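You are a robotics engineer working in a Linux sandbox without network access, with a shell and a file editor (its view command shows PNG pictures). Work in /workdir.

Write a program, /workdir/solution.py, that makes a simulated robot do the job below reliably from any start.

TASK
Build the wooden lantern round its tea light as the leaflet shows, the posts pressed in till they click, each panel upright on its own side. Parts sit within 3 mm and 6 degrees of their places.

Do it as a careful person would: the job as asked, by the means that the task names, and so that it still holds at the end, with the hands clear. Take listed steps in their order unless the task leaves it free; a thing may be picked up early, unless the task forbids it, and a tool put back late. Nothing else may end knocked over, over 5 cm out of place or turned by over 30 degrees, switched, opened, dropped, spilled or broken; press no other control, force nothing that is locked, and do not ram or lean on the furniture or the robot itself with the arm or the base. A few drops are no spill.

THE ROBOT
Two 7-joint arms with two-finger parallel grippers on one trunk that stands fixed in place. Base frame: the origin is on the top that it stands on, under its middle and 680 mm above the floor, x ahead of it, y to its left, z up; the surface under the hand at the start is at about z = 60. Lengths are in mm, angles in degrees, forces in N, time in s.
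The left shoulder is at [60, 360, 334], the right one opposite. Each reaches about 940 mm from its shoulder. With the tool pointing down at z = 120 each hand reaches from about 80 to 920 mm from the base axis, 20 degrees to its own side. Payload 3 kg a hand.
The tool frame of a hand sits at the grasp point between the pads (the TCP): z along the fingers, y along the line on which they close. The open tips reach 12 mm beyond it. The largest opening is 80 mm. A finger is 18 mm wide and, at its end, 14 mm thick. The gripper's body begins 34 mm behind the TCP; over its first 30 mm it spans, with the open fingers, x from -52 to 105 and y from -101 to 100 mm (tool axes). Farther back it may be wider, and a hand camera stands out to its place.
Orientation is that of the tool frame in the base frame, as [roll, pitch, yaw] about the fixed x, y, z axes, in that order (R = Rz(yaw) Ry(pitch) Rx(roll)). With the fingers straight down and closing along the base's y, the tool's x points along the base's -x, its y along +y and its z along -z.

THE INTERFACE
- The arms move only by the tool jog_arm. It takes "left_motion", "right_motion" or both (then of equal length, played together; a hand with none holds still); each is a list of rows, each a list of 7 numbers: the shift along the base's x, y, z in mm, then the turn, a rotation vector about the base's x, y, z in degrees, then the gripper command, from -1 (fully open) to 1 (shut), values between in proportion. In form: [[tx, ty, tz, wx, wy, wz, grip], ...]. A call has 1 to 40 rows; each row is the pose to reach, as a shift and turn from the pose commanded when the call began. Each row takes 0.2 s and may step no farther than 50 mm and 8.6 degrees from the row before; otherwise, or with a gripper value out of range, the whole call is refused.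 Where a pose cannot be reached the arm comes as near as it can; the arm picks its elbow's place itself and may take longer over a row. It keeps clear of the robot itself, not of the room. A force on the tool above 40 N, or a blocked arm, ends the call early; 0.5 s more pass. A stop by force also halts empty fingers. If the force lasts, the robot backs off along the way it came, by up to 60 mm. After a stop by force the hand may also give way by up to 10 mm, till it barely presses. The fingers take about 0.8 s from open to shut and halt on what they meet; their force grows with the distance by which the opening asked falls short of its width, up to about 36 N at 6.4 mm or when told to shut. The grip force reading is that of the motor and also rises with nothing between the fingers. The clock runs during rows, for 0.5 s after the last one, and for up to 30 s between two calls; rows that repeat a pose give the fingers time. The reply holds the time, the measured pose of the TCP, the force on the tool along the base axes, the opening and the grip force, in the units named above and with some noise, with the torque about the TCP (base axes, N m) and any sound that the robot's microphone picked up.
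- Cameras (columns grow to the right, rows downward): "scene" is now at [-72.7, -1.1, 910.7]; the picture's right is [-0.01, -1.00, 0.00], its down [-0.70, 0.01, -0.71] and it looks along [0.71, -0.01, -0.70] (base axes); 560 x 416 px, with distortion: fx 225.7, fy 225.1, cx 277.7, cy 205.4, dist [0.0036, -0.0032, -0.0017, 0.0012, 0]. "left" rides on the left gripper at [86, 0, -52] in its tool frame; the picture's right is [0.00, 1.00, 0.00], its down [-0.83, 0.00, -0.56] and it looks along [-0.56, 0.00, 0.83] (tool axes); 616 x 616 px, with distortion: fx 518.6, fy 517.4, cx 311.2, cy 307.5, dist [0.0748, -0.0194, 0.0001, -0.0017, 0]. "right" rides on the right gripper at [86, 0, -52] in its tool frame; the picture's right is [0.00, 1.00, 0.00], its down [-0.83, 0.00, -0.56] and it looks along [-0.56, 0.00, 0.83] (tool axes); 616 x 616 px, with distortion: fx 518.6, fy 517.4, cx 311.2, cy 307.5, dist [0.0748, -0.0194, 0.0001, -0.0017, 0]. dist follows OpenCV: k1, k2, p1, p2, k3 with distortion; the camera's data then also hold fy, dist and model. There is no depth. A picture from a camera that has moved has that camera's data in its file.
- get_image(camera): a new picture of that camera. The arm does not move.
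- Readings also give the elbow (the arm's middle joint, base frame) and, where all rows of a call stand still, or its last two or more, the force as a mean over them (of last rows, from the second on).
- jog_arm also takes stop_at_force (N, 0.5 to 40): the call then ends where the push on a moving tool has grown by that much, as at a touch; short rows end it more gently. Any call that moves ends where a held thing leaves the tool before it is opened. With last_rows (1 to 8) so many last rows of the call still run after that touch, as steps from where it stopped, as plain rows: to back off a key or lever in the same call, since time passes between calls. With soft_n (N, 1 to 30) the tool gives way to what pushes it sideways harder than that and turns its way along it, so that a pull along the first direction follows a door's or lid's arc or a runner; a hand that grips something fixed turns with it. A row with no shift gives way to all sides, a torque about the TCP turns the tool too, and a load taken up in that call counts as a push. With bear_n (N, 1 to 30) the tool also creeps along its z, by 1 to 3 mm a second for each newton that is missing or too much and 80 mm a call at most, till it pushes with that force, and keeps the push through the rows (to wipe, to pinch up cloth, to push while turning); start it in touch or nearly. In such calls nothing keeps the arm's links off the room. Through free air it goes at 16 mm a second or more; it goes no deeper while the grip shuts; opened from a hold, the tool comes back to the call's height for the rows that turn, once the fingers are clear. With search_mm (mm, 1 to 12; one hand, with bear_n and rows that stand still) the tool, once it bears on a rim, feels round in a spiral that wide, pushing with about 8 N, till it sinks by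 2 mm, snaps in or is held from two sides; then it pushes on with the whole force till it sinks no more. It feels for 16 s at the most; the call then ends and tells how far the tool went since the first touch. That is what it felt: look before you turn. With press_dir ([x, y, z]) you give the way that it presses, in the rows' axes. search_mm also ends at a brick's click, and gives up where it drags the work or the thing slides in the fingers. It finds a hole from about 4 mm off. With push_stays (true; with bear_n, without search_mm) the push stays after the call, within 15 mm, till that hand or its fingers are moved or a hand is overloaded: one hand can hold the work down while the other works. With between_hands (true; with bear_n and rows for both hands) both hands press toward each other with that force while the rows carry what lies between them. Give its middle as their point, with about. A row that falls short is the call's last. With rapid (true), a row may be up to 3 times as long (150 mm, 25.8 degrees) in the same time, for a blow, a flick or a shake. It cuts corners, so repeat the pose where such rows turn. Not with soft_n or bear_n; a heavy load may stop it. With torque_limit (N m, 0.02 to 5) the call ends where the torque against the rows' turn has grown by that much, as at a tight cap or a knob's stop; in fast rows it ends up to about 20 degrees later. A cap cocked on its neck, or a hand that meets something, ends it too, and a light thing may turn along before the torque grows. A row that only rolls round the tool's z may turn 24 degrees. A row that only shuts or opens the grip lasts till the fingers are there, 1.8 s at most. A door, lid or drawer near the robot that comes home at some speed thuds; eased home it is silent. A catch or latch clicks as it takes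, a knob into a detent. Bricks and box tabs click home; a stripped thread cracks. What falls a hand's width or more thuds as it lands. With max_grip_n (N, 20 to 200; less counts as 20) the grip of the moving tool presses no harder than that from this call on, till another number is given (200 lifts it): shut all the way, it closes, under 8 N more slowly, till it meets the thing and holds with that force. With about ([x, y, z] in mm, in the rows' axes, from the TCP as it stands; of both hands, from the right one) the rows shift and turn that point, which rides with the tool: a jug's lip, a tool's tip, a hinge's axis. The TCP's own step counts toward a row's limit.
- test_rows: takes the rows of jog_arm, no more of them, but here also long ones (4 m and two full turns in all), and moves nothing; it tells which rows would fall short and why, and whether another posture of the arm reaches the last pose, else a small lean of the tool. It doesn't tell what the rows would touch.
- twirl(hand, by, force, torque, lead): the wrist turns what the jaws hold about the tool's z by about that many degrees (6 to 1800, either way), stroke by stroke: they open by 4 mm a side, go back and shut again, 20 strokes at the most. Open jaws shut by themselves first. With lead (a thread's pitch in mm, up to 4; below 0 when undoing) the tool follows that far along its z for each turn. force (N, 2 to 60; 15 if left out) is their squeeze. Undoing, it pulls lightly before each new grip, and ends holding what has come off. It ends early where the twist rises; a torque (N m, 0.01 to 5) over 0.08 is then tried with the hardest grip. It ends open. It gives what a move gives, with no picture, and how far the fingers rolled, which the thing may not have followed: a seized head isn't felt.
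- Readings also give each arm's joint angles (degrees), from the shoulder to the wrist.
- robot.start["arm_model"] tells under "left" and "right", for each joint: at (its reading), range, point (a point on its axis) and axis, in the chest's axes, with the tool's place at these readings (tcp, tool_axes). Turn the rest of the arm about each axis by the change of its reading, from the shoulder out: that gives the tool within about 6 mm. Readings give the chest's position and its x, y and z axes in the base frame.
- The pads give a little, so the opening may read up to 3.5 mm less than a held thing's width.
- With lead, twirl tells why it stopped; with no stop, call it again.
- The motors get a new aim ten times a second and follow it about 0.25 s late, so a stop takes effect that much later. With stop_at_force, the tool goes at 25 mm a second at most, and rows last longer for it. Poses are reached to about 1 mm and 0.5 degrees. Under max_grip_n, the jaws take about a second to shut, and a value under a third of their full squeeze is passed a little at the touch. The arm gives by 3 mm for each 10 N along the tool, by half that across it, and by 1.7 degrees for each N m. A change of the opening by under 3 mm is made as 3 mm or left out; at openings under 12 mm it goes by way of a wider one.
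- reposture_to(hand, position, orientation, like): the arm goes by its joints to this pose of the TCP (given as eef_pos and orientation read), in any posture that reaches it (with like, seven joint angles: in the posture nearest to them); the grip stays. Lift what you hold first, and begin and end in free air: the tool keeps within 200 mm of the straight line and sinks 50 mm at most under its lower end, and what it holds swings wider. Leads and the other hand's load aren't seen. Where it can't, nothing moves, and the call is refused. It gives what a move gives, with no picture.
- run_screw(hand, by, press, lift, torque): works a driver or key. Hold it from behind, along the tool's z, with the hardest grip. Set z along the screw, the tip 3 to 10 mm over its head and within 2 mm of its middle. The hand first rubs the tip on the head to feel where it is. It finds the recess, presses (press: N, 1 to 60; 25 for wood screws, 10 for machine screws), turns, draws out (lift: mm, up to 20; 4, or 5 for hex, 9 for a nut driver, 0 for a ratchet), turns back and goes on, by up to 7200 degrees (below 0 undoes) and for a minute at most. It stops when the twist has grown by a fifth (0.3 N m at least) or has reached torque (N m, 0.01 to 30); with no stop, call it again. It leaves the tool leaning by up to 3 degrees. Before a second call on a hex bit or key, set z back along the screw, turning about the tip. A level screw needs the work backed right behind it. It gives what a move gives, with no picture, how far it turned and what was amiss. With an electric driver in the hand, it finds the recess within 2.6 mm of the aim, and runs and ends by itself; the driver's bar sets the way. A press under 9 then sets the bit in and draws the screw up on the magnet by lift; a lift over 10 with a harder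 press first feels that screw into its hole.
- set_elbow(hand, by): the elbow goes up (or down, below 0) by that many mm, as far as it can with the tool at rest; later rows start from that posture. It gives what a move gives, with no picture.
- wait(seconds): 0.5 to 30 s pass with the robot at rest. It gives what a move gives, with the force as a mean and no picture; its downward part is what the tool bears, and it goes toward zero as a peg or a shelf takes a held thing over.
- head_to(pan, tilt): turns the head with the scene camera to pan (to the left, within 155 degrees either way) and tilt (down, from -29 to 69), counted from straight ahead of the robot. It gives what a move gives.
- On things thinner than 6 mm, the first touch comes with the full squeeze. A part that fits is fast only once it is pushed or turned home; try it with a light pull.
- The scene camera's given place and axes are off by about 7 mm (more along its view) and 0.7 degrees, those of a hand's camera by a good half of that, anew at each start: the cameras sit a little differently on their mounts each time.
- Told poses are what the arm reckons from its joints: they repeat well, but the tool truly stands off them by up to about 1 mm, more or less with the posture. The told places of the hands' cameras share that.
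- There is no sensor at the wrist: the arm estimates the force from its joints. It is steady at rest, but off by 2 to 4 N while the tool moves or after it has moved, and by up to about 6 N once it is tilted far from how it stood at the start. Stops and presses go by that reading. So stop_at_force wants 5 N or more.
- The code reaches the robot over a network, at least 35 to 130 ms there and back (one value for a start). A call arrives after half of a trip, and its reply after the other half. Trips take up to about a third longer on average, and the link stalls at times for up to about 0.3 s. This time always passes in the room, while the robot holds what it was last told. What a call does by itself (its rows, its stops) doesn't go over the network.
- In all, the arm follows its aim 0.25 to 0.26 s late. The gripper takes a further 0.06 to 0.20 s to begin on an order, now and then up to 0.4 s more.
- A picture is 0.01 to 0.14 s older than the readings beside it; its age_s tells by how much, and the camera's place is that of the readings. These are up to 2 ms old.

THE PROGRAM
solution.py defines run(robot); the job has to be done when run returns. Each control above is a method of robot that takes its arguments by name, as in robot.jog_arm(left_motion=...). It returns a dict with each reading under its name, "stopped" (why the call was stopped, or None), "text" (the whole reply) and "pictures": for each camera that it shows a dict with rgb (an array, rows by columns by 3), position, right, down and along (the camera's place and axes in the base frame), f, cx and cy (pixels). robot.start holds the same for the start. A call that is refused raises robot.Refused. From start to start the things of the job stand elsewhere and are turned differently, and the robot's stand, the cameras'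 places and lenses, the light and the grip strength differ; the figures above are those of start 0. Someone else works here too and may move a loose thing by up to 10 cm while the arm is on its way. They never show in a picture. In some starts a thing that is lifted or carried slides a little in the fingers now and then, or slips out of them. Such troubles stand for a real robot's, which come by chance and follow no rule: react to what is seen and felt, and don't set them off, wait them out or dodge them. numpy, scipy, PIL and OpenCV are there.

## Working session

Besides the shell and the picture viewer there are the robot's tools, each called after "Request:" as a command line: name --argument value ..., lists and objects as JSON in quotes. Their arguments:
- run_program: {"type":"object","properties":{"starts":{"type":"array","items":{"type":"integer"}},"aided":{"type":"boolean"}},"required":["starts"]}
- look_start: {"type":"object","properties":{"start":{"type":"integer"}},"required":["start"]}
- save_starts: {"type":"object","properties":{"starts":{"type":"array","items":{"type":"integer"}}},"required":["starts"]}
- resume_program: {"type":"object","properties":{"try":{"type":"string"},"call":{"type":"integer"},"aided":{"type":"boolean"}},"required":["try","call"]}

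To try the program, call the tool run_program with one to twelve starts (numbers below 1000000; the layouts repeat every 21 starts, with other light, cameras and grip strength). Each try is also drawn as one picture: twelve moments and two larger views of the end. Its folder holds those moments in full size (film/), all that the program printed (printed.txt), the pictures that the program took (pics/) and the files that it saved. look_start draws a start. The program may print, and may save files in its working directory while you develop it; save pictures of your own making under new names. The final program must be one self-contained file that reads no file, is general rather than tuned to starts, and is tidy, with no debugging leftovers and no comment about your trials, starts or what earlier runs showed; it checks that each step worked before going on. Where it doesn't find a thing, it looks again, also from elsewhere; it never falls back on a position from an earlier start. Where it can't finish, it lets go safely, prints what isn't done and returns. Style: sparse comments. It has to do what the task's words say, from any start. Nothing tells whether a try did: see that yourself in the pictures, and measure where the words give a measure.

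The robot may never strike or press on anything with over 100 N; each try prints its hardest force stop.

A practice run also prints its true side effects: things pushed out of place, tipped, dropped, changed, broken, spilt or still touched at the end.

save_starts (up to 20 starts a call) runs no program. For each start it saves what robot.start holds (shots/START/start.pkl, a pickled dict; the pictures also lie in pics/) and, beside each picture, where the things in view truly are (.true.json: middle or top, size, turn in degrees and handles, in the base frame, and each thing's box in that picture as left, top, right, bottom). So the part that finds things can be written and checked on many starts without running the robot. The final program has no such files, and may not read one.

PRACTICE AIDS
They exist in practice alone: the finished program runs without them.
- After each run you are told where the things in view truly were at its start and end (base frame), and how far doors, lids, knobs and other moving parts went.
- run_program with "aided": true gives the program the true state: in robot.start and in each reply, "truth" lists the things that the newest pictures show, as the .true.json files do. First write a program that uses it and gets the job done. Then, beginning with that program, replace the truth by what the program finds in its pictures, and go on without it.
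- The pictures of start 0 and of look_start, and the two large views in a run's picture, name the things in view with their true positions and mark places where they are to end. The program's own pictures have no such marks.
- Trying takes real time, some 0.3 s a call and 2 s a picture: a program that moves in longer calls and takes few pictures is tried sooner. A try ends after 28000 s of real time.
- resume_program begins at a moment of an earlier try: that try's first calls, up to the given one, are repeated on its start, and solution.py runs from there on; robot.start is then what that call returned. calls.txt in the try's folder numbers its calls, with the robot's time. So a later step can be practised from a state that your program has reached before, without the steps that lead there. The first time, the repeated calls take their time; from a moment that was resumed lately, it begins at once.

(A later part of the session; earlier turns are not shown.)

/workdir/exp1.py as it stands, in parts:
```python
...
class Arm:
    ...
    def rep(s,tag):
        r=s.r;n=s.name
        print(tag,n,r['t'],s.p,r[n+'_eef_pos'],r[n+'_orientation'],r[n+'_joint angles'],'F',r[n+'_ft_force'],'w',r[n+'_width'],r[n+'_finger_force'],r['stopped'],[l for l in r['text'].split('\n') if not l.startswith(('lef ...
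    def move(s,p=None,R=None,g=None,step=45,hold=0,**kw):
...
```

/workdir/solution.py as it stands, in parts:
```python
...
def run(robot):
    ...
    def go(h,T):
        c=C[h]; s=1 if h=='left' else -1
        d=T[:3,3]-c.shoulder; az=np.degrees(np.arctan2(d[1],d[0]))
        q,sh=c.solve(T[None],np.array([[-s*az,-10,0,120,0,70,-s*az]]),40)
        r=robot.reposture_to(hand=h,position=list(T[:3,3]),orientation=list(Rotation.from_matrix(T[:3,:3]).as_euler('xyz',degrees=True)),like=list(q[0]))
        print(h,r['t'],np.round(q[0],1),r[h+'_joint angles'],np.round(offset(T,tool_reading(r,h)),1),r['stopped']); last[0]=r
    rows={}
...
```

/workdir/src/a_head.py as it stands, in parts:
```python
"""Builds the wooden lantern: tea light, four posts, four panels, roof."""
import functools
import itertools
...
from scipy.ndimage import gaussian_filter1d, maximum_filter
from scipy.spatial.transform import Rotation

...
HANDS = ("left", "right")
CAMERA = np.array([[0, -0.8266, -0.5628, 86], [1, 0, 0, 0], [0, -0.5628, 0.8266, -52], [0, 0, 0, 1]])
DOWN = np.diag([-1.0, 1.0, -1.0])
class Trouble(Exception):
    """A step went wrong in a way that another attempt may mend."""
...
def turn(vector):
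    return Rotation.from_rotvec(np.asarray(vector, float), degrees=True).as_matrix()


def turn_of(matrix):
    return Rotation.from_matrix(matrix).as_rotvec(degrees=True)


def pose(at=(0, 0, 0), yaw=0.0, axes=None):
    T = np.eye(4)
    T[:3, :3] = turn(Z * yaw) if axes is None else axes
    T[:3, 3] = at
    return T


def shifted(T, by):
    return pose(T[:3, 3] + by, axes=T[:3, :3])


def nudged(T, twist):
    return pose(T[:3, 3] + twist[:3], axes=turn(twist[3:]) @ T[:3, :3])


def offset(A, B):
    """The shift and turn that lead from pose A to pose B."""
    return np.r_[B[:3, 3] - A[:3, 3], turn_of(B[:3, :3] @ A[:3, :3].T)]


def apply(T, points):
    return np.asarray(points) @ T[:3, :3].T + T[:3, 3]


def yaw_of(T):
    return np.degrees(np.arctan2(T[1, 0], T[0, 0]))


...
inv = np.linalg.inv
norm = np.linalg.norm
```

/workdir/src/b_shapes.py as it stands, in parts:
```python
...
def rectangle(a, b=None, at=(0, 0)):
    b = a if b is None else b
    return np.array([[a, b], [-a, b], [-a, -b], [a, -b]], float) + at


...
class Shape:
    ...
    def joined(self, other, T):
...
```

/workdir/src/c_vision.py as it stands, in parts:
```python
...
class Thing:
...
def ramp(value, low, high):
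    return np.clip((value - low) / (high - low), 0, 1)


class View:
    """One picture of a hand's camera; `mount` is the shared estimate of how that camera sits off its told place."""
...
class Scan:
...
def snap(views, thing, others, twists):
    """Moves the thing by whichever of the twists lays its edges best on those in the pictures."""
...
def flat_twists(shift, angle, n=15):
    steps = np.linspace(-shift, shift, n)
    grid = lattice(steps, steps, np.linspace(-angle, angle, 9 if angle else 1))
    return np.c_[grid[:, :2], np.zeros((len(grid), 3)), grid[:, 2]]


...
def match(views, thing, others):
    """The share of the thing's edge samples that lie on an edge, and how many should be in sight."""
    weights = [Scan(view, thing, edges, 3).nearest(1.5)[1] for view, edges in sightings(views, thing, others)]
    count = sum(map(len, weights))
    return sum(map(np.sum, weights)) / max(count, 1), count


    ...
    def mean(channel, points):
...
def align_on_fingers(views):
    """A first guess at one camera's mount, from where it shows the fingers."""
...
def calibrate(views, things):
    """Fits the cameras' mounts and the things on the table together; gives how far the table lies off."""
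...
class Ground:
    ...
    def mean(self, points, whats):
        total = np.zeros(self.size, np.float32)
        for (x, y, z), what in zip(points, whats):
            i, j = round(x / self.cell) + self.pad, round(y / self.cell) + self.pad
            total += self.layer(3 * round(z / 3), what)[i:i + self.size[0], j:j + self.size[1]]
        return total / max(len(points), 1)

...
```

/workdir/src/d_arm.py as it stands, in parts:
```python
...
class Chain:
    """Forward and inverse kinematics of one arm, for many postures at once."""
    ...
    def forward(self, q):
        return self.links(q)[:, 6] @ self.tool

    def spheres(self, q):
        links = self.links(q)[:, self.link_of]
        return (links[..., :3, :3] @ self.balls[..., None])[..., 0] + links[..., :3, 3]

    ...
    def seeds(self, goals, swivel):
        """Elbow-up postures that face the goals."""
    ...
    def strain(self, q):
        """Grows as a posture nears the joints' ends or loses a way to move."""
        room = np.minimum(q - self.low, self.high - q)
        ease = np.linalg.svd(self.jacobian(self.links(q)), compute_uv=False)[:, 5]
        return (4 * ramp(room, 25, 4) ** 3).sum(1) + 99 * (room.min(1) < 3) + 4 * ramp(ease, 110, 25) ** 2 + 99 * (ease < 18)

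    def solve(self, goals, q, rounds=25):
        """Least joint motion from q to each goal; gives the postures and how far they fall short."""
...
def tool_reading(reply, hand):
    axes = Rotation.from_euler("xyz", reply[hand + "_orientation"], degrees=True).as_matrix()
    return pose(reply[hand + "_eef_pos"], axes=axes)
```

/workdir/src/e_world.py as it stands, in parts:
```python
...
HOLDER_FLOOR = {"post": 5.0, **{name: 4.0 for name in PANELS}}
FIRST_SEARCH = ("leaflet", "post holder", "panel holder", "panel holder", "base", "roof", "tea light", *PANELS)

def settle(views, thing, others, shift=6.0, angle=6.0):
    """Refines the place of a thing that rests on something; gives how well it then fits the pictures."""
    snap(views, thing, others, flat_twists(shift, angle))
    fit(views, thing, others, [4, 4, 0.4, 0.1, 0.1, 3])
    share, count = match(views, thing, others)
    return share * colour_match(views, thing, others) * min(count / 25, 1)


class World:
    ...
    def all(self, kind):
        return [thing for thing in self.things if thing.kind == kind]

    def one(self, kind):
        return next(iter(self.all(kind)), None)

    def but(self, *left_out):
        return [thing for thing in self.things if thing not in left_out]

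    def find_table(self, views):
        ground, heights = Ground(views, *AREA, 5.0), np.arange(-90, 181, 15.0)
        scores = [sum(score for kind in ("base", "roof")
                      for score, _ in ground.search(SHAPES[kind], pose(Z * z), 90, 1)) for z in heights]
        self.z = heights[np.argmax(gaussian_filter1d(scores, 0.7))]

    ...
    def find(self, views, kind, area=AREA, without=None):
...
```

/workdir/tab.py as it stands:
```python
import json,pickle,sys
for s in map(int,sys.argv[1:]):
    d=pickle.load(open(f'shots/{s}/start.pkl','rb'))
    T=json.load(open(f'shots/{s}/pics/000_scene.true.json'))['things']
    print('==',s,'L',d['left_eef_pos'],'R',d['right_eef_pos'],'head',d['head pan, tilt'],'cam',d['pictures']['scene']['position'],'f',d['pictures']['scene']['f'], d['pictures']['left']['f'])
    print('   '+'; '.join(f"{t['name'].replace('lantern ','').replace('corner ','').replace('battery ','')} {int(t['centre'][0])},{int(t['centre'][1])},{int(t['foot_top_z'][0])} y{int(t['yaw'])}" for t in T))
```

```bash
cd /workdir && sed -i 's/ramp(ease, 110, 25)/ramp(ease, 85, 25)/' src/d_arm.py && sed -i 's/^from scipy.spatial.transform import Rotation/from scipy.spatial import cKDTree\nfrom scipy.spatial.transform import Rotation/' src/a_head.py && cat > src/f_motion.py <<'E'


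# ---------------------------------------------------------------- moving the arms

def boxes_between(*corners):
    low, high = np.array(corners[::2], float), np.array(corners[1::2], float)
    return np.c_[(low + high) / 2, (high - low) / 2]


HAND_BODY = boxes_between((-33, -102, -115), (33, 102, -34), (-53, -28, -115), (106, 28, -34))
MAST = np.array([[0, 0, 20, 62], [0, 0, 90, 62], [0, 0, 160, 55], *[[-30, 0, z, 45] for z in range(220, 900, 60)]])


def finger_boxes(opening):
    inner = opening / 2
    return boxes_between((-9.5, inner, -10), (9.5, inner + 15, 11.5), (-9.5, -inner - 15, -10), (9.5, -inner, 11.5),
                         (-11, inner + 1, -34), (11, inner + 27, -10), (-11, -inner - 27, -34), (11, -inner - 1, -10))


class Obstacles:
    """All that one arm has to keep clear of."""

    def __init__(self, arm, things, floor):
        other = arm.other
        self.chain, self.floor = arm.chain, floor
        self.cloud = np.vstack([[[-500.0, 0, 0]]] + [apply(thing.T, thing.shape.cloud) for thing in things])
        self.tree = cKDTree(self.cloud)
        column = self.chain.link_of == 0
        hand = apply(other.tool, [[0, -60, -70], [0, 60, -70], [55, 0, -65], [0, 0, -10]])
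        self.balls = np.vstack([MAST[:, :3], other.chain.spheres(other.q[None])[0], hand, self.chain.balls[column]])
        self.radii = np.r_[MAST[:, 3], other.chain.radii, [60] * 4, self.chain.radii[column]]

    def from_boxes(self, tools, boxes):
        """For each tool pose and each box that rides on the tool: the gap to the nearest obstacle, up to 60 mm."""
        centres, radii = np.vstack([self.cloud, self.balls]), np.r_[np.zeros(len(self.cloud)), self.radii]
        low, high = (boxes[:, :3] - boxes[:, 3:]).min(0) - 60, (boxes[:, :3] + boxes[:, 3:]).max(0) + 60
        gaps = np.minimum(60, tools[:, 2, :3] @ boxes[:, :3].T - np.abs(tools[:, 2, :3]) @ boxes[:, 3:].T
                          + tools[:, 2, 3:] - self.floor)
        for gap, T in zip(gaps, tools):
            local = (centres - T[:3, 3]) @ T[:3, :3]
            near = ((local > low - radii[:, None]) & (local < high + radii[:, None])).all(1)
            outside = np.maximum(np.abs(local[near, None] - boxes[:, :3]) - boxes[:, 3:], 0)
            gap[:] = np.minimum(gap, (norm(outside, axis=2) - radii[near, None]).min(0, initial=60))
        return gaps

    def from_arm(self, q):
        moving = self.chain.link_of > 0
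        centres, radii = self.chain.spheres(q)[:, moving], self.chain.radii[moving]
        gaps = np.minimum(self.tree.query(centres, distance_upper_bound=130)[0], centres[..., 2] - self.floor)
        robot = norm(centres[:, :, None] - self.balls, axis=3) - self.radii
        robot[:, self.chain.link_of[moving] < 4, -4:] = np.inf
        return (np.minimum(gaps, robot.min(2)) - radii).min(1)

    def stations(self, goals, ways, opening):
        """The cost of working at each goal pose, and the posture to start from.

        The tool comes in from the goal shifted by the first way, and may leave by a second."""
        count = len(goals)
        path = [ways[0], ways[0] * 0.4, ways[0] * 0] + [way * f for way in ways[1:] for f in (0.4, 1)]
        path = np.array([goals] * len(path)) + np.pad(np.array(path)[..., None], ((0, 0), (0, 0), (0, 1), (3, 0)))
        q = np.vstack([self.chain.seeds(goals, swivel) for swivel in (0, -40, 40)])
        cost, alive = np.repeat([0, 0.2, 0.2], count), np.arange(3 * count)
        start = q.copy()
        for k, poses in enumerate(path):
            q, short = self.chain.solve(poses[alive % count], q)
            gap = self.from_arm(q)
            cost[alive] += (self.chain.strain(q) + 5 * ramp(gap, 45, 8) ** 2) / len(path) + 99 * ((short > 1) | (gap < 8))
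            if k == 0:
                start = q.copy()
            q, alive = q[cost[alive] < 15], alive[cost[alive] < 15]
            if not len(alive):
                break
        best = cost.reshape(3, count).argmin(0) * count + np.arange(count)
        cost, start = cost[best], start[best]
        boxes = np.vstack([HAND_BODY, finger_boxes(opening)])
        for k in np.nonzero(cost < 15)[0]:
            gaps = self.from_boxes(path[:, k], boxes).min(0)
            body, fingers = gaps[:2].min(), gaps[2:].min()
            cost[k] += 3 * ramp(body, 16, 3) ** 2 + 2 * ramp(fingers, 4, 0) + 99 * (body < 3 or fingers < 0.8)
        return np.where(cost < 15, cost, np.inf), start


class Link:
    """The robot, with its newest readings."""

    def __init__(self, robot):
        self.robot, self.reply = robot, robot.start

    def call(self, name, **arguments):
        try:
            self.reply = getattr(self.robot, name)(**arguments)
        except self.robot.Refused as refusal:
            raise Trouble(f"{name} was refused: {refusal}") from refusal
        return self.reply


class Arm:
    def __init__(self, link, hand, world):
        self.link, self.hand, self.world = link, hand, world
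        self.chain = Chain(link.reply, hand)
        self.side = np.sign(self.chain.shoulder[1])
        self.mount, self.squeeze = np.zeros(6), -1.0
        self.other = self.load = self.grip = None

    @property
    def tool(self):
        return tool_reading(self.link.reply, self.hand)

    @property
    def q(self):
        return np.array(self.link.reply[self.hand + "_joint angles"], float)

    @property
    def width(self):
        return self.link.reply[self.hand + "_width"]

    @property
    def force(self):
        return np.array(self.link.reply[self.hand + "_ft_force"])

    def obstacles(self, *left_out):
        return Obstacles(self, self.world.but(self.load, *left_out), self.world.z)

    def carry(self):
        if self.load:
            self.load.T = self.tool @ self.grip

    def move(self, shift=(0, 0, 0), spin=(0, 0, 0), step=25.0, rest=0, **options):
        """One straight move; gives by how much it fell short."""
        twist, before = np.r_[shift, spin].astype(float), self.tool
        n = int(np.clip(np.ceil(max(norm(shift) / step, norm(spin) / 5)), 1, 40 - rest))
        rows = [[*(twist * min(k / n, 1)).round(3).tolist(), self.squeeze] for k in range(1, n + 1 + rest)]
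        self.link.call("jog_arm", **{self.hand + "_motion": rows}, **options)
        self.carry()
        return offset(self.tool, nudged(before, twist))

    def go(self, goal, within=1.0, **options):
        """Moves through free air till the tool reads this near to the goal."""
        for _ in range(3):
            miss = offset(self.tool, goal)
            if norm(miss[:3]) < within and norm(miss[3:]) < within / 2:
                return
            short = self.move(miss[:3], miss[3:], **options)
            if self.link.reply["stopped"] or norm(short[:3]) > 5:
                raise Trouble(f"the {self.hand} hand did not get through: {self.link.reply['stopped']}")

    def open(self, opening):
        self.squeeze = 1 - opening / 40
        if abs(self.width - opening) > 1:
            self.move()

    def shut(self):
        self.squeeze = 1.0
        self.move(rest=2)

    def look(self):
        self.link.call("wait", seconds=0.5)
        self.carry()
        picture = self.link.robot.get_image(camera=self.hand)["pictures"][self.hand]
        return View(picture, self.tool, self.width, self.mount)

    def swing(self, q):
        """Goes by the joints, in pieces where the tool would stray far from a straight line."""
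        tools = self.chain.forward(np.linspace(self.q, q, 15))
        at, goal = tools[:, :3, 3], tools[-1]
        if norm(at - np.linspace(at[0], at[-1], 15), axis=1).max() > 120 or at[:, 2].min() < at[[0, -1], 2].min() - 30:
            self.swing((self.q + q) / 2)
            return self.swing(q)
        if np.abs(q - self.q).max() > 1:
            angles = Rotation.from_matrix(goal[:3, :3]).as_euler("xyz", degrees=True)
            self.link.call("reposture_to", hand=self.hand, position=goal[:3, 3].tolist(), orientation=angles.tolist(),
                           like=q.tolist())
            self.carry()
            if self.link.reply["stopped"]:
                raise Trouble(f"the {self.hand} arm was stopped: {self.link.reply['stopped']}")

    def travel(self, goal):
        """Goes to a posture by the first way that is clear of everything, else by the clearest."""
        chain, obstacles, start = self.chain, self.obstacles(), self.q
        boxes = np.vstack([HAND_BODY, finger_boxes(self.width)])
        if self.load:
            points = apply(self.grip, self.load.shape.cloud)
            boxes = np.vstack([boxes, boxes_between(points.min(0), points.max(0))])

        def gaps(q):
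            return np.minimum(obstacles.from_boxes(chain.forward(q), boxes).min(1), obstacles.from_arm(q))

        def raised(q, height, inward):
            T = chain.forward(q[None])[0]
            lift = max(0, self.world.z + height - T[2, 3]) * Z + inward * (chain.shoulder - T[:3, 3]) * [1, 1, 0]
            q, short = chain.solve(shifted(T, lift)[None], q[None])
            return q[0] if short[0] < 1 and chain.strain(q)[0] < 20 else None

        def up(q, height):
            return next((p for p in (raised(q, height, f) for f in (0, 0.05, 0.12, 0.25)) if p is not None), q)

        routes = [[goal]]
        for height in (220, 280, 350, 430):
            a, b = up(start, height), up(goal, height)
            middle = (a + b) / 2
            middle[1:6] = -15, 0, 115, 0, 80
            middle[0] = (a[0] + a[2] + b[0] + b[2]) / 2
            routes += [[a, goal], [b, goal], [a, b, goal], [a, middle, b, goal]]
        needed, best = min(28, gaps(np.array([start, goal])).min() - 2), (-np.inf, None)
        for route in routes:
            legs = [np.linspace(a, b, 2 + int(np.abs(b - a).max() / 4)) for a, b in zip([start] + route, route)]
            best = max(best, (gaps(np.vstack(legs)).min(), route), key=lambda pair: pair[0])
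            if best[0] >= needed:
                break
        if best[0] < min(needed, 8):
            raise Trouble(f"no clear way for the {self.hand} arm")
        for q in best[1]:
            self.swing(q)

    def posture(self, T):
        return self.chain.solve(T[None], self.chain.seeds(T[None], 0), 40)[0][0]

    def park(self):
        T = pose([412, self.side * 607, 480], axes=DOWN)
        if norm(offset(self.tool, T)) > 10:
            self.travel(self.posture(T))

    def look_at(self, point, distance, unlike=()):
        """Takes a picture of a point, with the hand turned and placed unlike it was for the given views."""
        self.other.park()
        tools = []
        for yaw, pitch, roll in itertools.product(range(0, 360, 30), (0, 17, 34), (0, -22, 22)):
            R = turn(Z * yaw) @ DOWN @ turn(Y * pitch) @ turn(X * roll)
            tools.append(pose(point - R @ (CAMERA[:3, 3] + distance * CAMERA[:3, 2]), axes=R))
        tools, obstacles = np.array(tools), self.obstacles()
        cost, q = obstacles.stations(tools, [np.zeros((len(tools), 3))], self.width)
        cost += 3 * (1 + (tools @ CAMERA)[:, 2, 2]) + np.abs(q - self.q).max(1) / 200
        cost += 6 * ramp(obstacles.from_boxes(tools, np.vstack([HAND_BODY, finger_boxes(self.width)])).min(1), 50, 15)
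        for view in unlike:
            cost += 4 * ramp(tools[:, :3, 1] @ view.tool[:3, 1], 0, 1) + 1.5 * ramp(tools[:, :3, 2] @ view.tool[:3, 2], 0.85, 1)
        if not np.isfinite(cost.min()):
            raise Trouble(f"the {self.hand} hand cannot get a view there")
        self.travel(q[cost.argmin()])
        return self.look()
E
cat > src/g_job.py <<'E'


# ---------------------------------------------------------------- the job

Handling = collections.namedtuple("Handling", "height width opening turns yaws tilts entry depth")
HANDLING = {
    "tea light": Handling(18.5, 38, 56, 12, (0,), (0, 12, 24, 36), 4, 4),
    "post": Handling(89, 18, 38, 4, (0,), (0, 10, 20, 30), 8, 8),
    "roof": Handling(24, 24, 46, 4, (0, 30, 60), (0, 12, 24), 8, 8),
    **{name: Handling(80, 4, 24, 2, (0,), (0, 8), 90, 90) for name in PANELS},
}
LIGHT_SEAT = pose(Z * RECESS_FLOOR)
POST_SEATS = [pose([*corner, BASE_TOP - TENON]) for corner in CORNERS]
PANEL_SEATS = [pose(turn(Z * a) @ [PITCH, 0, BASE_TOP], a + 90) for a in (0, 90, 180, 270)]
ROOF_SEAT = pose(Z * (BASE_TOP - TENON + POST_BODY_TOP))
SIDE_FROM_FIR = {"fir": 0, "house": 1, "heart": 2, "star": 3}  # anticlockwise, seen from above

Plan = collections.namedtuple("Plan", "cost arm thing grip q seat")


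def turnings(kind):
    n = HANDLING[kind].turns
    return [pose(yaw=360 * k / n) for k in range(n)]


def grips(kind):
    """Tool poses in the part's frame, each with a cost for its tilt."""
    how = HANDLING[kind]
    tilts = sorted({sign * tilt for tilt in how.tilts for sign in (1, -1)})
    return [(abs(tilt) / 14, pose(Z * how.height, axes=turn(Z * yaw) @ DOWN @ turn(Y * tilt)))
            for yaw in how.yaws for tilt in tilts]


class Job:
    def __init__(self, robot):
        self.link, self.world = Link(robot), World()
        self.arms = left, right = [Arm(self.link, hand, self.world) for hand in HANDS]
        left.other, right.other = right, left
        self.lantern = None

    def first_views(self):
        for arm in self.arms:
            arm.squeeze = -0.5
        self.link.call("jog_arm", **{arm.hand + "_motion": [[0, 0, (480 - arm.tool[2, 3]) * k / 10, 0, 0, 0, arm.squeeze]
                                                            for k in range(1, 11)] for arm in self.arms})
        views = []
        for arm in self.arms:
            arm.other.park()
            for x, z, pitch in (560, 530, 10), (470, 580, 34), (250, 560, 30):
                R = DOWN @ turn(Y * pitch)
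                arm.travel(arm.posture(pose([x, arm.side * 170, z] - R @ CAMERA[:3, 3], axes=R)))
                views.append(arm.look())
            align_on_fingers(views[-3:])
        return views

    def survey(self):
        world, views = self.world, self.first_views()
        world.find_table(views)
        for turn_ in range(2):
            world.things = []
            for kind in FIRST_SEARCH:
                thing, score = world.find(views, kind)
                note(kind, score, thing and thing.at)
                if score > 0.3:
                    world.things.append(thing)
            world.z += calibrate(views, world.things)
            world.add_posts()
            note('table', world.z, [a.mount for a in self.arms])
            if turn_ == 0:
                middle = np.mean([thing.at for thing in world.things if thing.kind in ("base", *PANELS)], 0)
                for arm in self.arms[::-1]:
                    for _ in range(2):
                        point = (middle + world.one("base").at) / 2 + Y * arm.side * 50
                        views.append(arm.look_at(point, 400, [v for v in views if v.mount is arm.mount][2:]))
                world.z += calibrate(views, world.things)
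                note('table', world.z, [a.mount for a in self.arms])
        self.lantern = world.one("base")
        for t in world.things: note(t.kind, t.at, yaw_of(t.T))
        keep('survey', views, world.things)

    def pick_stations(self, arm, things, options):
        """For each grip: the cost, the thing, its turning and the posture that suit a pick best."""
        kind = things[0].kind
        cases = list(itertools.product(things, turnings(kind)))
        goals = np.array([thing.T @ S @ G for _, G in options for thing, S in cases])
        ways = [-70 * goals[:, :3, 2], np.tile(Z * 50, (len(goals), 1))]
        cost, q = arm.obstacles().stations(goals, ways, HANDLING[kind].opening)
        cost, q = cost.reshape(len(options), -1), q.reshape(len(options), -1, 7)
        return [(c.min(), *cases[c.argmin()], p[c.argmin()]) for c, p in zip(cost, q)]

    def place_stations(self, arm, thing, seats, options):
        """For each grip: the cost, the seat, the same with its turning, and the posture that suit a placing best."""
        how = HANDLING[thing.kind]
        cases = [(seat, seat @ S) for seat in seats for S in turnings(thing.kind)]
        goals = np.array([self.lantern.T @ turned @ G for _, G in options for _, turned in cases])
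        ways = [np.tile(Z * (how.entry + 40), (len(goals), 1))]
        cost, q = arm.obstacles(thing).stations(goals, ways, how.width + 14)
        cost = cost + np.abs(q - arm.q).max(1) / 400
        cost, q = cost.reshape(len(options), -1), q.reshape(len(options), -1, 7)
        return [(c.min(), *cases[c.argmin()], p[c.argmin()]) for c, p in zip(cost, q)]

    def plan(self, things, seats):
        options, plans = grips(things[0].kind), []
        for arm in self.arms:
            picks = self.pick_stations(arm, things, options)
            places = self.place_stations(arm, things[0], seats, options)
            plans += [Plan(extra + pick[0] + place[0], arm, pick[1], pick[2] @ G, pick[3], place[1])
                      for (extra, G), pick, place in zip(options, picks, places)]
        return min(plans, key=lambda plan: plan.cost)

    def pick(self, plan):
        arm, thing, how = plan.arm, plan.thing, HANDLING[plan.thing.kind]
        arm.other.park()
        arm.open(how.opening)
        arm.travel(plan.q)
        views = []
        for back in (70, 28):
            arm.go(thing.T @ plan.grip @ pose(-Z * back), 2)
            views.append(arm.look())
            before = thing.T
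            score = settle(views, thing, self.world.things, 4 if back > 50 else 1.5, 5 * (thing.shape.period > 0))
            note('pick', thing.kind, back, score, offset(before, thing.T), thing.at, yaw_of(thing.T))
            keep('pick', views[-1:], [thing], self.world.things)
        arm.go(thing.T @ plan.grip, 0.6, stop_at_force=10)
        arm.shut()
        note('width', arm.width)
        nominal = inv(plan.grip)
        error = offset(nominal, inv(arm.tool) @ thing.T) * [1, 0, 1, 0, 1, 0]
        arm.load, arm.grip = thing, nudged(nominal, error)
        arm.move(Z * 50)

    def follow(self, arm, view, wide):
        before = self.lantern.T
        if wide:
            snap([view], self.lantern, self.world.things, flat_twists(4, 3))
        fit([view], self.lantern, self.world.things, [2, 2, 0.5, 0.1, 0.1, 2])
        note('lantern', offset(before, self.lantern.T), match([view], self.lantern, self.world.things))
        load, nominal = arm.load, arm.load.T
        if load.kind == "roof":
            snap([view], load, self.world.things, flat_twists(1.5, 5))
        for spread in [3, 1, 3, 1, 3, 1], [0.4, 0.2, 0.3, 0.15, 0.2, 0.15 if load.kind != "roof" else 3]:
            fit([view], load, self.world.things, spread, arm.tool[:3, :3], (6, 4, 3, 2, 1.5, 1.2), nominal)
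            note('load', offset(arm.grip, inv(arm.tool) @ load.T), match([view], load, self.world.things))
        arm.grip = inv(arm.tool) @ load.T
        keep('place', [view], [self.lantern, load], self.world.things)

    def place(self, arm, seat):
        thing, how = arm.load, HANDLING[arm.load.kind]
        cost, _, turned, q = self.place_stations(arm, thing, [seat], [(0, inv(arm.grip))])[0]
        arm.travel(q)
        for gap, wide in (40, True), (12, False), (3, False):
            arm.go(self.lantern.T @ pose(Z * (how.entry + gap)) @ turned @ inv(arm.grip), 0.3 if gap < 5 else 1)
            self.follow(arm, arm.look(), wide)
        arm.go(self.lantern.T @ pose(Z * (how.entry + 3)) @ turned @ inv(arm.grip), 0.25)
        seated = self.lantern.T @ turned
        note('before', offset(thing.T, seated))
        short = arm.move(-Z * 7, step=2)
        note('entry', short, arm.force, offset(thing.T, seated))
        if short[2] < -2:
            keep('stuck', [arm.look()], [self.lantern, thing], self.world.things)
            raise Trouble('stuck')
        if how.entry > 20:
            for _ in range(2):
                short = arm.move(-Z * 40, step=5, stop_at_force=10)
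                note('slide', short, arm.force, offset(thing.T, seated))
        for push in [offset(thing.T, seated)[2] - 1.5] + [-4] * 4 * (thing.kind == "post"):
            short = arm.move(Z * push, step=1.5)
            note('push', short, arm.force, offset(thing.T, seated), self.link.reply["text"].split('\n')[-1][-90:])
            if 'click' in self.link.reply["text"]:
                break
        if thing.kind == "post":
            arm.move(Z * min(max(arm.force[2] - 4, 0) / 2.5, 15))
        arm.load = None
        arm.open(how.width + 14)
        arm.move(Z * 60)
        self.world.things.remove(thing)
        self.lantern.shape = self.lantern.shape.joined(thing.shape, seat)
        view = arm.look()
        self.world.things.append(thing)
        thing.T = self.lantern.T @ seat
        keep('after', [view], [self.lantern], [])
        self.world.things.remove(thing)

    def build(self):
        self.survey()
        world, seats = self.world, list(POST_SEATS)
        steps = ["tea light"] + ["post"] * 4 + list(PANELS) + ["roof"]
        for kind in steps:
            if kind == "fir":
                costs = np.array([[self.plan(world.all(name), [seat]).cost for seat in PANEL_SEATS] for name in PANELS])
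                note(costs)
                first = np.argmin([sum(costs[i, (k + SIDE_FROM_FIR[name]) % 4] for i, name in enumerate(PANELS)) for k in range(4)])
            options = ([LIGHT_SEAT] if kind == "tea light" else seats if kind == "post" else [ROOF_SEAT] if kind == "roof"
                       else [PANEL_SEATS[(first + SIDE_FROM_FIR[kind]) % 4]])
            plan = self.plan(world.all(kind), options)
            note('=== plan', kind, plan.cost, plan.arm.hand, plan.q, turn_of(plan.grip[:3, :3] @ DOWN))
            if not np.isfinite(plan.cost):
                raise Trouble('no plan')
            self.pick(plan)
            self.place(plan.arm, plan.seat)
            seats = [seat for seat in seats if seat is not plan.seat]
        for arm in self.arms:
            arm.park()


def run(robot):
    Job(robot).build()
E
sed -i 's/^import functools/import collections\nimport functools/' src/a_head.py
cat >> src/e_world.py <<'E'

    def add_posts(self):
        holder = self.one("post holder")
        self.things = self.but(*self.all("post"))
        self.things += [Thing("post", holder.T @ pose([*hole, HOLDER_FLOOR["post"]])) for hole in rectangle(30)]
E
cat > src/z_dev.py <<'E'


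# ---- development only
import pickle, traceback, time, re
np.set_printoptions(precision=2, suppress=True, linewidth=200)
_LOG = open('log.txt', 'w'); _N = [0, 0]; _TRUTH = {}; _ROBOT = [None]
def _s(a):
    if isinstance(a, (float, np.floating)): return f'{a:.2f}'
    if isinstance(a, (list, tuple)): return '(' + ', '.join(map(_s, a)) + ')'
    return str(a)
def note(*a):
    _LOG.write(' '.join(map(_s, a)) + '\n'); _LOG.flush()
def keep(tag, views, things, others=None):
    _N[1] += 1
    def plain(t): return (t.kind, t.T.copy(), t.shape.__dict__.copy())
    d = dict(views=[(v.image.astype(np.uint8), v.focal, v.middle, v.lens, v.tool, v.mount.copy(), v.slack.copy(), v.opening) for v in views],
             things=[plain(t) for t in things], others=[plain(t) for t in (others or []) if t not in things])
    pickle.dump(d, open(f'k{_N[1]:03d}_{tag}.pkl', 'wb')); note('   kept', f'k{_N[1]:03d}_{tag}')
_vinit = View.__init__
def _vi(self, picture, tool, opening, mount):
    _vinit(self, picture, tool, opening, mount); self.opening = opening
View.__init__ = _vi
class _Spy:
    def __init__(self, robot): self.r = robot; self.start = robot.start; self.Refused = robot.Refused
    def __getattr__(self, name):
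        def f(**k):
            _N[0] += 1
            try: r = getattr(self.r, name)(**k)
            except self.Refused as e:
                note(f'  #{_N[0]} {name} REFUSED', str(e)[:300]); raise
            if name not in ('get_image', 'wait', 'test_rows'):
                h = k.get('hand') or ('left' if 'left_motion' in k else 'right')
                what = np.array(k[h + '_motion'][-1]) if name == 'jog_arm' else np.array(k.get('position', [0]))
                extra = np.abs(np.array(k['like']) - r[h + '_joint angles']).max().round(1) if 'like' in k else ''
                note(f'  #{_N[0]} t{r["t"]:.1f} {name[:3]} {h[0]}', what, '->', np.array(r[h + '_eef_pos']), 'F', np.array(r[h + '_ft_force']), 'w', r[h + '_width'], r[h + '_finger_force'], extra, r['stopped'] or '')
            for line in r['text'].split('\n'):
                if not re.match(r'(t|left_\w+|right_\w+|left_joint angles|right_joint angles|chest position|chest axes|head pan, tilt|truth):', line) and name != 'get_image' and line.strip(): note('    TEXT', line[:200])
            now = {}
            for t in r.get('truth') or []:
                now.setdefault(t['name'], []).append((*t['centre'], t['yaw'], t['tilt']))
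            for n, L in now.items():
                for e in L:
                    if e not in _TRUTH.get(n, []) and 'type' not in n: note('      TRUE', n, *[int(x) for x in e])
                _TRUTH[n] = (L + _TRUTH.get(n, []))[:8] if len(L) > 1 or n in ('corner post', 'panel holder', 'leaflet') else L
            return r
        return f
_run = run
def run(robot):
    t0 = time.process_time()
    try: _run(_Spy(robot))
    except Exception:
        note(traceback.format_exc()); print(traceback.format_exc()[-400:])
    note('cpu', time.process_time() - t0)
E
cat > build.sh <<'E'
#!/bin/bash
cd /workdir
if [ "$1" = final ]; then cat src/[a-y]_*.py > solution.py; else cat src/[a-z]_*.py > solution.py; fi
python -m py_compile solution.py && wc -l solution.py
E
chmod +x build.sh; ./build.sh; python tab.py 3 5 8 9 | cut -c1-420
```

```text
1270 solution.py
== 3 L [474.2, 281.2, 282.3] R [617.2, -262.1, 332.8] head [-10.4, 65.5] cam [-97.6 -11.5 883. ] f 251.4 518.6
   base 197,-19,0 y-132; tea light 402,-55,0 y-21; fir panel 423,-222,4 y-122; house panel 367,-310,4 y-122; star panel 367,234,4 y-83; heart panel 379,131,4 y-83; roof 218,-228,0 y-103; post 166,205,5 y-101; post 225,194,5 y-101; post 155,146,5 y-101; post 214,135,5 y-101; panel holder 373,183,0 y-83; letter t type 355,360,0 y-97; leaflet 609,-70,0 y-90; brass heart 367,420,0 y-86; letter e type 255,350,0 y-81
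== 5 L [565.6, 191.1, 299.6] R [535.6, -317.7, 339.4] head [-10.2, 64.4] cam [-96.  -11.5 884.3] f 266.5 518.6
   base 308,-84,0 y84; tea light 437,-86,0 y117; fir panel 438,-237,4 y-102; house panel 416,-339,4 y-102; star panel 450,139,4 y-91; heart panel 449,35,4 y-91; roof 162,-208,0 y91; post 261,93,5 y-70; post 318,113,5 y-70; post 282,36,5 y-70; post 339,57,5 y-70; panel holder 450,87,0 y-91; panel holder 427,-288,0 y-102; leaflet 604,-79,0 y-88; letter t type 355,360,0 y-97; post holder 300,75,0 y-70
== 8 L [536.3, 193.2, 309.7] R [522.4, -257.5, 285.7] head [-12.2, 65.1] cam [-97.4 -13.5 883.5] f 280.7 518.6
   base 206,-33,0 y-35; tea light 251,-377,0 y43; fir panel 429,-195,4 y-90; house panel 429,-299,4 y-90; star panel 415,243,4 y-92; heart panel 412,139,4 y-92; roof 212,-220,0 y132; post 250,155,5 y-79; post 309,166,5 y-79; post 262,96,5 y-79; post 321,108,5 y-79; panel holder 429,-247,0 y-90; leaflet 591,-29,0 y-94; panel holder 413,191,0 y-92; letter t type 355,360,0 y-97; post holder 285,131,0 y-79
== 9 L [516.1, 229.1, 253.0] R [491.0, -165.6, 317.8] head [-4.4, 58.7] cam [-87.9  -5.5 891.1] f 221.1 518.6
   base 235,-38,0 y94; tea light 390,-72,0 y71; fir panel 435,-213,4 y-90; house panel 435,-317,4 y-90; star panel 406,246,4 y-91; heart panel 404,142,4 y-91; roof 195,-225,0 y81; post 230,184,5 y-54; post 278,220,5 y-54; post 265,136,5 y-54; post 314,172,5 y-54; leaflet 606,-181,0 y-89; panel holder 405,194,0 y-91; letter t type 355,360,0 y-97; panel holder 435,-265,0 y-90; brass heart 367,420,0 y-86
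```

Request:
run_program --starts '[9]' --aided true

```text
start 9: the program ran to its end; ended at 430 s after 382 calls; force stops 1, the hardest at 40 N; side effects: none; picture: runs/008_start9/film.png
truly, at the start (base frame, mm): lantern base middle [235.0, -38.0, 6.0], turned 94.0 degrees; battery tea light middle [390.0, -72.0, 18.0], turned 71.0 degrees; fir panel middle [435.0, -213.0, 49.0], turned -90.0 degrees; house panel middle [435.0, -317.0, 49.0], turned -90.0 degrees; star panel middle [406.0, 246.0, 49.0], turned -91.0 degrees; heart panel middle [404.0, 142.0, 49.0], turned -91.0 degrees; lantern roof middle [195.0, -225.0, 17.0], turned 81.0 degrees; corner post middle [230.0, 184.0, 58.0], turned -54.0 degrees; corner post middle [278.0, 220.0, 58.0], turned -54.0 degrees; corner post middle [265.0, 136.0, 58.0], turned -54.0 degrees; corner post middle [314.0, 172.0, 58.0], turned -54.0 degrees; leaflet middle [606.0, -181.0, 133.0], turned -89.0 degrees; panel holder middle [405.0, 194.0, 11.0], turned -91.0 degrees; letter t type middle [355.0, 360.0, 12.0], turned -97.0 degrees; panel holder middle [435.0, -265.0, 11.0], turned -90.0 degrees; brass heart middle [367.0, 420.0, 12.0], turned -86.0 degrees
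truly, at the end (base frame, mm): lantern base middle [235.0, -40.0, 6.0], turned 94.0 degrees; star panel middle [193.0, -43.0, 57.0], turned -85.0 degrees; heart panel middle [232.0, 2.0, 57.0], turned 4.0 degrees; lantern roof middle [235.0, -40.0, 119.0], turned 94.0 degrees; corner post middle [190.0, -1.0, 57.0], turned 4.0 degrees; corner post middle [197.0, -85.0, 57.0], turned -86.0 degrees; corner post middle [280.0, -78.0, 57.0], turned -86.0 degrees; corner post middle [274.0, 5.0, 57.0], turned -85.0 degrees; leaflet middle [544.0, 600.0, 133.0], turned -90.0 degrees
```

View /workdir/runs/008_start9/film.png

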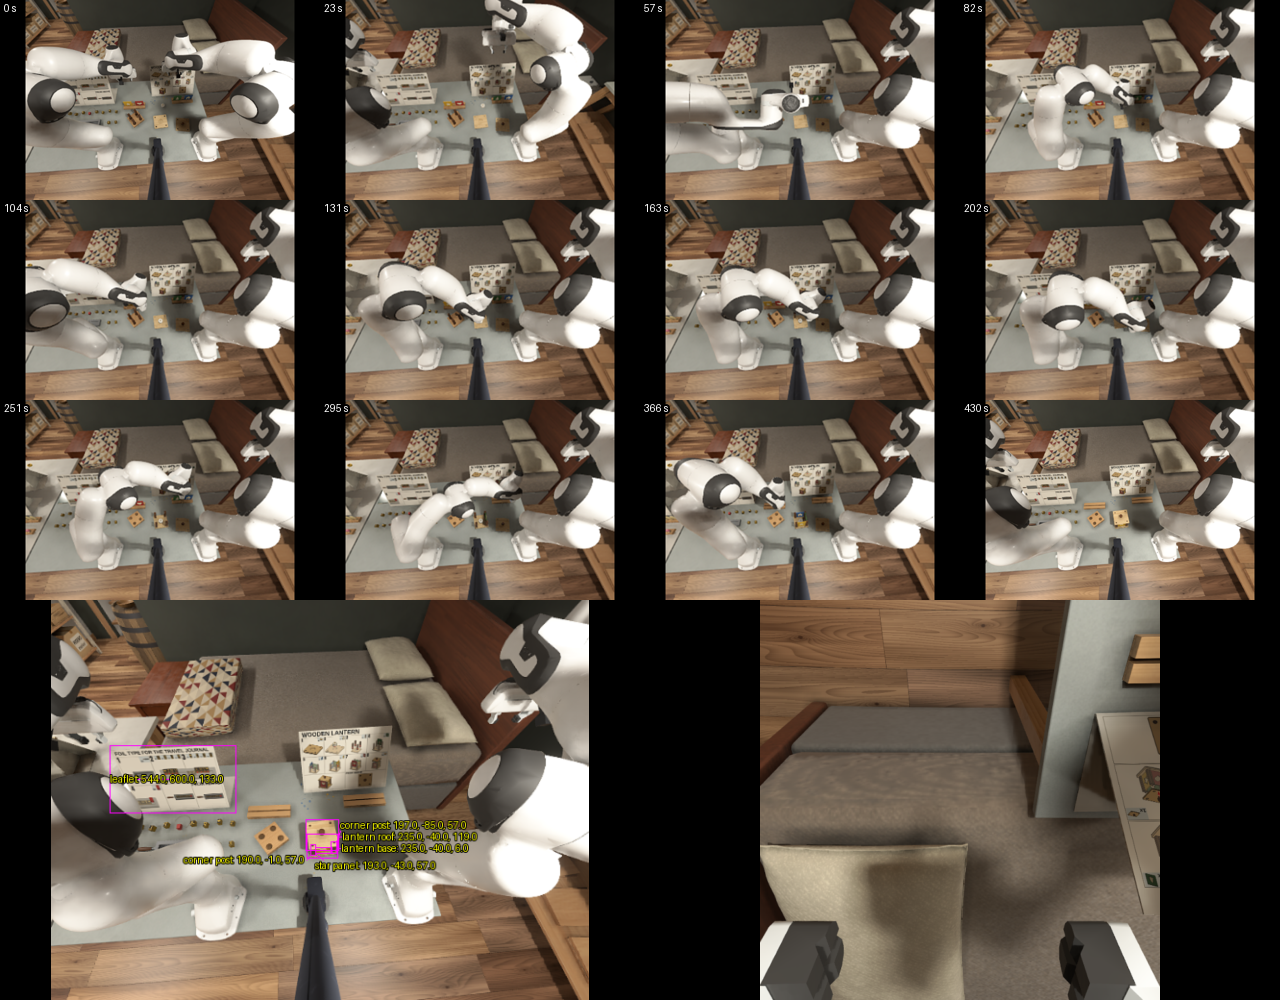

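```bash
cd /workdir; wc runs/008_start9/log.txt; grep -v "kept\|TRUE" runs/008_start9/log.txt | cut -c1-200 | awk '/^table/{p=1} p' | grep -v "^  #.* rep " | head -120
```

```text
 1354 16065 86057 runs/008_start9/log.txt
table 0.09 ([ 5.45  2.16  0.96 -0.    0.09  0.16], [ 2.37 -1.13  8.47  0.27  0.11 -0.39])
    TEXT left_mean force: [1.01, -0.47, 0.85]
    TEXT right_mean force: [1.03, 0.69, -1.62]
    TEXT left_mean force: [1.24, -0.83, 0.46]
    TEXT right_mean force: [-0.92, 1.83, 0.22]
    TEXT left_mean force: [0.8, 0.45, 2.63]
    TEXT right_mean force: [0.44, -0.43, 0.68]
    TEXT left_mean force: [0.82, -1.64, -0.24]
    TEXT right_mean force: [0.21, -0.63, 0.51]
table 0.26 ([ 5.72  2.22  0.98  0.02 -0.02  0.26], [ 2.49 -0.94  8.39  0.38  0.11 -0.28])
leaflet 0.81 [ 607.17 -180.64    2.71]
post holder 0.78 [271.82 177.7   -0.61]
panel holder 0.78 [405.46 193.98  -0.47]
panel holder 0.76 [ 435.64 -265.37   -0.17]
base 0.95 [235.58 -38.55  -0.38]
roof 0.91 [ 195.29 -225.76   -0.14]
tea light 0.90 [390.18 -72.48   0.14]
fir 0.77 [ 435.28 -213.57    3.87]
house 0.83 [ 435.49 -317.15    4.26]
star 0.85 [406.63 245.91   4.34]
heart 0.77 [404.58 141.91   3.89]
table -0.03 ([ 5.73  2.24  0.96  0.04 -0.04  0.24], [ 2.49 -0.92  8.38  0.4   0.11 -0.28])
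leaflet [ 607.23 -180.52    2.43] -88.94
post holder [271.57 177.76  -0.9 ] 36.42
panel holder [405.34 194.05  -0.75] 88.86
panel holder [ 435.49 -265.46   -0.45] 90.00
base [235.39 -38.6   -0.66] 3.79
roof [ 195.07 -225.87   -0.42] 81.36
tea light [390.09 -72.49  -0.14] -13.34
fir [ 435.35 -213.36    3.58] 90.16
house [ 435.39 -317.25    3.97] 90.02
star [409.09 246.66   4.06] 90.83
heart [404.49 142.03   3.61] 88.70
post [277.9  219.71   4.14] 36.42
post [229.62 184.09   4.07] 36.42
post [265.24 135.81   4.06] 36.42
post [313.52 171.43   4.14] 36.42
=== plan tea light 1.21 left [ 49.15  27.48   1.04 118.25   9.54  44.31  29.42] [ 0. 12.  0.]
  #36 t71.3 jog l [ 0.   0.   0.   0.   0.   0.  -0.4] -> [270.3  13.  309.8] F [ 0.9 -1.7 -0.2] w 56.00 0.10  
    TEXT left_mean force: [0.85, -1.62, -0.22]
    TEXT right_mean force: [0.27, -0.73, 0.5]
    TEXT left joints allow a turn about the tool's z of: [130.0, -260.0]
    TEXT left_mean force: [2.96, -0.57, 0.46]
    TEXT right_mean force: [0.1, -0.99, 0.49]
pick tea light 70 0.89 [ 0.15 -0.   -0.13 -0.01 -0.02 -0.15] [390.23 -72.49  -0.27] -13.49
  #40 t77.8 jog l [ -8.12   1.68 -41.68   0.01  -0.24  -0.01  -0.4 ] -> [395.7 -74.   45.3] F [ 1.3 -0.1  0.1] w 56.00 0.00  
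    TEXT left joints allow a turn about the tool's z of: [280.0, -120.0]
    TEXT left_mean force: [1.29, -0.01, -0.04]
    TEXT right_mean force: [0.09, -1.02, 0.47]
pick tea light 28 0.85 [-0.02 -0.13  0.19 -0.   -0.04  1.41] [390.21 -72.63  -0.08] -12.08
  #43 t80.7 jog l [ -5.61   1.09 -27.08   0.14   0.3    1.4   -0.4 ] -> [390.3 -73.   18.7] F [ 0.9 -1.3 -0.4] w 56.00 0.10  
    TEXT left joints allow a turn about the tool's z of: [280.0, -120.0]
  #44 t82.3 jog l [0. 0. 0. 0. 0. 0. 1.] -> [390.3 -73.   18.2] F [ 0.5 -1.3 -0.6] w 36.10 29.40  
    TEXT left_mean force: [0.56, -1.33, -0.39]
    TEXT right_mean force: [0.1, -1.02, 0.47]
    TEXT left joints allow a turn about the tool's z of: [280.0, -120.0]
width 36.10
  #45 t83.3 jog l [ 0.  0. 50.  0.  0.  0.  1.] -> [390.2 -72.6  68.2] F [ 0.9  0.  -0.2] w 36.10 30.10  
    TEXT left joints allow a turn about the tool's z of: [280.0, -120.0]
    TEXT left_mean force: [1.04, -1.15, 1.7]
    TEXT right_mean force: [-0.25, -1.17, 0.36]
lantern [ 0.64  0.05  0.55  0.   -0.01 -0.05] (0.80, 122)
load [-1.62 -0.07  0.96 -0.13 -1.15 -0.05] (0.67, 39)
load [-0.79 -0.    0.39 -0.04 -0.01 -0.01] (0.58, 39)
  #49 t87.4 jog l [  0.82   0.97 -27.39  -0.14   0.04  -0.16   1.  ] -> [236.3 -38.2  42.2] F [ 0.  -1.1  1.5] w 36.10 30.10  
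    TEXT left joints allow a turn about the tool's z of: [230.0, -170.0]
    TEXT left_mean force: [-0.09, -1.17, 1.45]
    TEXT right_mean force: [-0.22, -1.16, 0.38]
lantern [-0.03  0.12 -0.2  -0.02  0.03  0.01] (0.79, 108)
load [ 0.19  0.05  0.31 -1.14  3.22 -0.14] (0.64, 39)
load [-0.23 -0.05  0.33 -0.02 -0.11 -0.  ] (0.67, 39)
  #52 t89.3 jog l [-0.25  0.23 -8.42  0.26 -0.07  0.31  1.  ] -> [236.1 -37.1  34.1] F [ 0.2 -1.   0.6] w 36.10 29.70  
    TEXT left joints allow a turn about the tool's z of: [230.0, -170.0]
  #53 t90.1 jog l [-0.05 -0.67 -0.22  0.26 -0.07 -0.19  1.  ] -> [236.  -38.2  34.1] F [ 0.8 -0.8  0.8] w 36.10 30.50  
    TEXT left joints allow a turn about the tool's z of: [230.0, -170.0]
  #54 t90.9 jog l [ 0.05  0.43 -0.22 -0.25 -0.01 -0.17  1.  ] -> [235.9 -38.2  34.1] F [ 1.  -0.8  0.9] w 36.10 29.90  
    TEXT left joints allow a turn about the tool's z of: [230.0, -170.0]
    TEXT left_mean force: [0.93, -0.79, 0.92]
    TEXT right_mean force: [-0.22, -1.2, 0.39]
lantern [-0.14 -0.26  0.08 -0.03  0.02 -0.04] (0.81, 98)
load [-0.52 -0.03  0.35 -0.06 -0.76 -0.07] (0.76, 39)
load [-0.13 -0.01  0.15 -0.03 -0.17 -0.01] (0.71, 39)
  #57 t92.9 jog l [ 0.05  0.24  0.04 -0.12  0.05  0.29  1.  ] -> [235.9 -38.1  34. ] F [ 2.1 -1.3  0.1] w 36.10 30.10  
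    TEXT left joints allow a turn about the tool's z of: [230.0, -170.0]
  #58 t93.7 jog l [ 0.05  0.14  0.14  0.38  0.09 -0.21  1.  ] -> [236.  -38.2  34. ] F [ 2.1 -1.4  0.6] w 36.10 30.00  
    TEXT left joints allow a turn about the tool's z of: [230.0, -170.0]
  #59 t94.5 jog l [-0.05  0.24  0.14 -0.12  0.05 -0.31  1.  ] -> [235.9 -38.1  33.9] F [ 2.3 -1.6  0.8] w 36.10 29.80  
    TEXT left joints allow a turn about the tool's z of: [230.0, -170.0]
before [ 0.03  0.09 -6.76 -0.12  0.05  0.29]
  #60 t95.9 jog l [-0. -0. -7.  0.  0.  0.  1.] -> [236.2 -37.6  26.7] F [ 0.2 -0.5 -0.8] w 36.10 29.60  
    TEXT left joints allow a turn about the tool's z of: [230.0, -170.0]
entry [-0.3 -0.5  0.2  0.   0.   0. ] [ 0.2 -0.5 -0.8] [-0.27 -0.41  0.44 -0.12  0.05  0.29]
  #61 t96.7 jog l [-0.   -0.   -1.06  0.    0.    0.    1.  ] -> [236.1 -37.5  25.7] F [ 0.1 -0.6 -1.1] w 36.10 29.50  
    TEXT left joints allow a turn about the tool's z of: [230.0, -170.0]
push [ 0.1  -0.1  -0.06  0.    0.    0.  ] [ 0.1 -0.6 -1.1] [-0.17 -0.51  1.44 -0.12  0.05  0.29] head pan, tilt: [-4.4, 58.7]
  #62 t98.0 jog l [ 0.   0.   0.   0.   0.   0.  -0.3] -> [236.1 -37.5  25.7] F [ 0.2 -0.7 -1. ] w 52.10 0.00  
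    TEXT left_mean force: [0.16, -0.67, -1.0]
    TEXT right_mean force: [-0.24, -1.23, 0.36]
    TEXT left joints allow a turn about the tool's z of: [230.0, -170.0]
  #63 t99.2 jog l [ 0.   0.  60.   0.   0.   0.  -0.3] -> [236.3 -37.4  86.3] F [ 2.7 -1.4  1.6] w 52.10 0.20  
    TEXT left joints allow a turn about the tool's z of: [230.0, -140.0]
    TEXT left_mean force: [2.66, -1.44, 1.6]
    TEXT right_mean force: [-0.22, -1.23, 0.36]
=== plan post 1.71 left [ 39.29  -6.96   0.52 153.41  -5.88  53.13  -9.36] [ 15.69  15.69 -89.  ]
  #66 t101.9 jog l [0.   0.   0.   0.   0.   0.   0.05] -> [236.1 -37.6  85.9] F [ 2.7 -1.5  1.6] w 38.10 0.00  
    TEXT left_mean force: [2.65, -1.46, 1.61]
    TEXT right_mean force: [-0.22, -1.23, 0.34]
    TEXT left joints allow a turn about the tool's z of: [230.0, -140.0]
    TEXT left_mean force: [1.33, -1.19, 0.41]
    TEXT right_mean force: [-0.18, -0.81, 0.36]
pick post 70 0.93 [ 0.71 -0.02  0.28  0.01  0.07 -0.14] [314.22 171.41   4.42] 36.28
  #70 t105.9 jog l [ -7.86  11.57 -39.18   0.09   0.16   0.01   0.05] -> [319.9 163.5 120.2] F [3.  0.4 0.1] w 38.10 0.10  
    TEXT left joints allow a turn about the tool's z of: [200.0, -120.0]
    TEXT left_mean force: [3.42, 0.33, -0.13]
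    TEXT right_mean force: [-0.2, -0.78, 0.32]
pick post 28 0.93 [-0.07  0.17 -0.02  0.04  0.04 -0.08] [314.16 171.58   4.4 ] 36.20
  #73 t108.9 jog l [ -5.44   7.63 -26.6    0.04   0.14  -0.06   0.05] -> [313.6 171.1  92.8] F [ 1.3 -0.7 -0.1] w 38.10 0.00  
    TEXT left joints allow a turn about the tool's z of: [200.0, -120.0]
  #74 t109.7 jog l [ 0.66  0.33  0.6  -0.04  0.08 -0.06  0.05] -> [315.2 170.8  94. ] F [ 1.  -1.2 -0.5] w 38.10 0.00  
    TEXT left joints allow a turn about the tool's z of: [200.0, -120.0]
```

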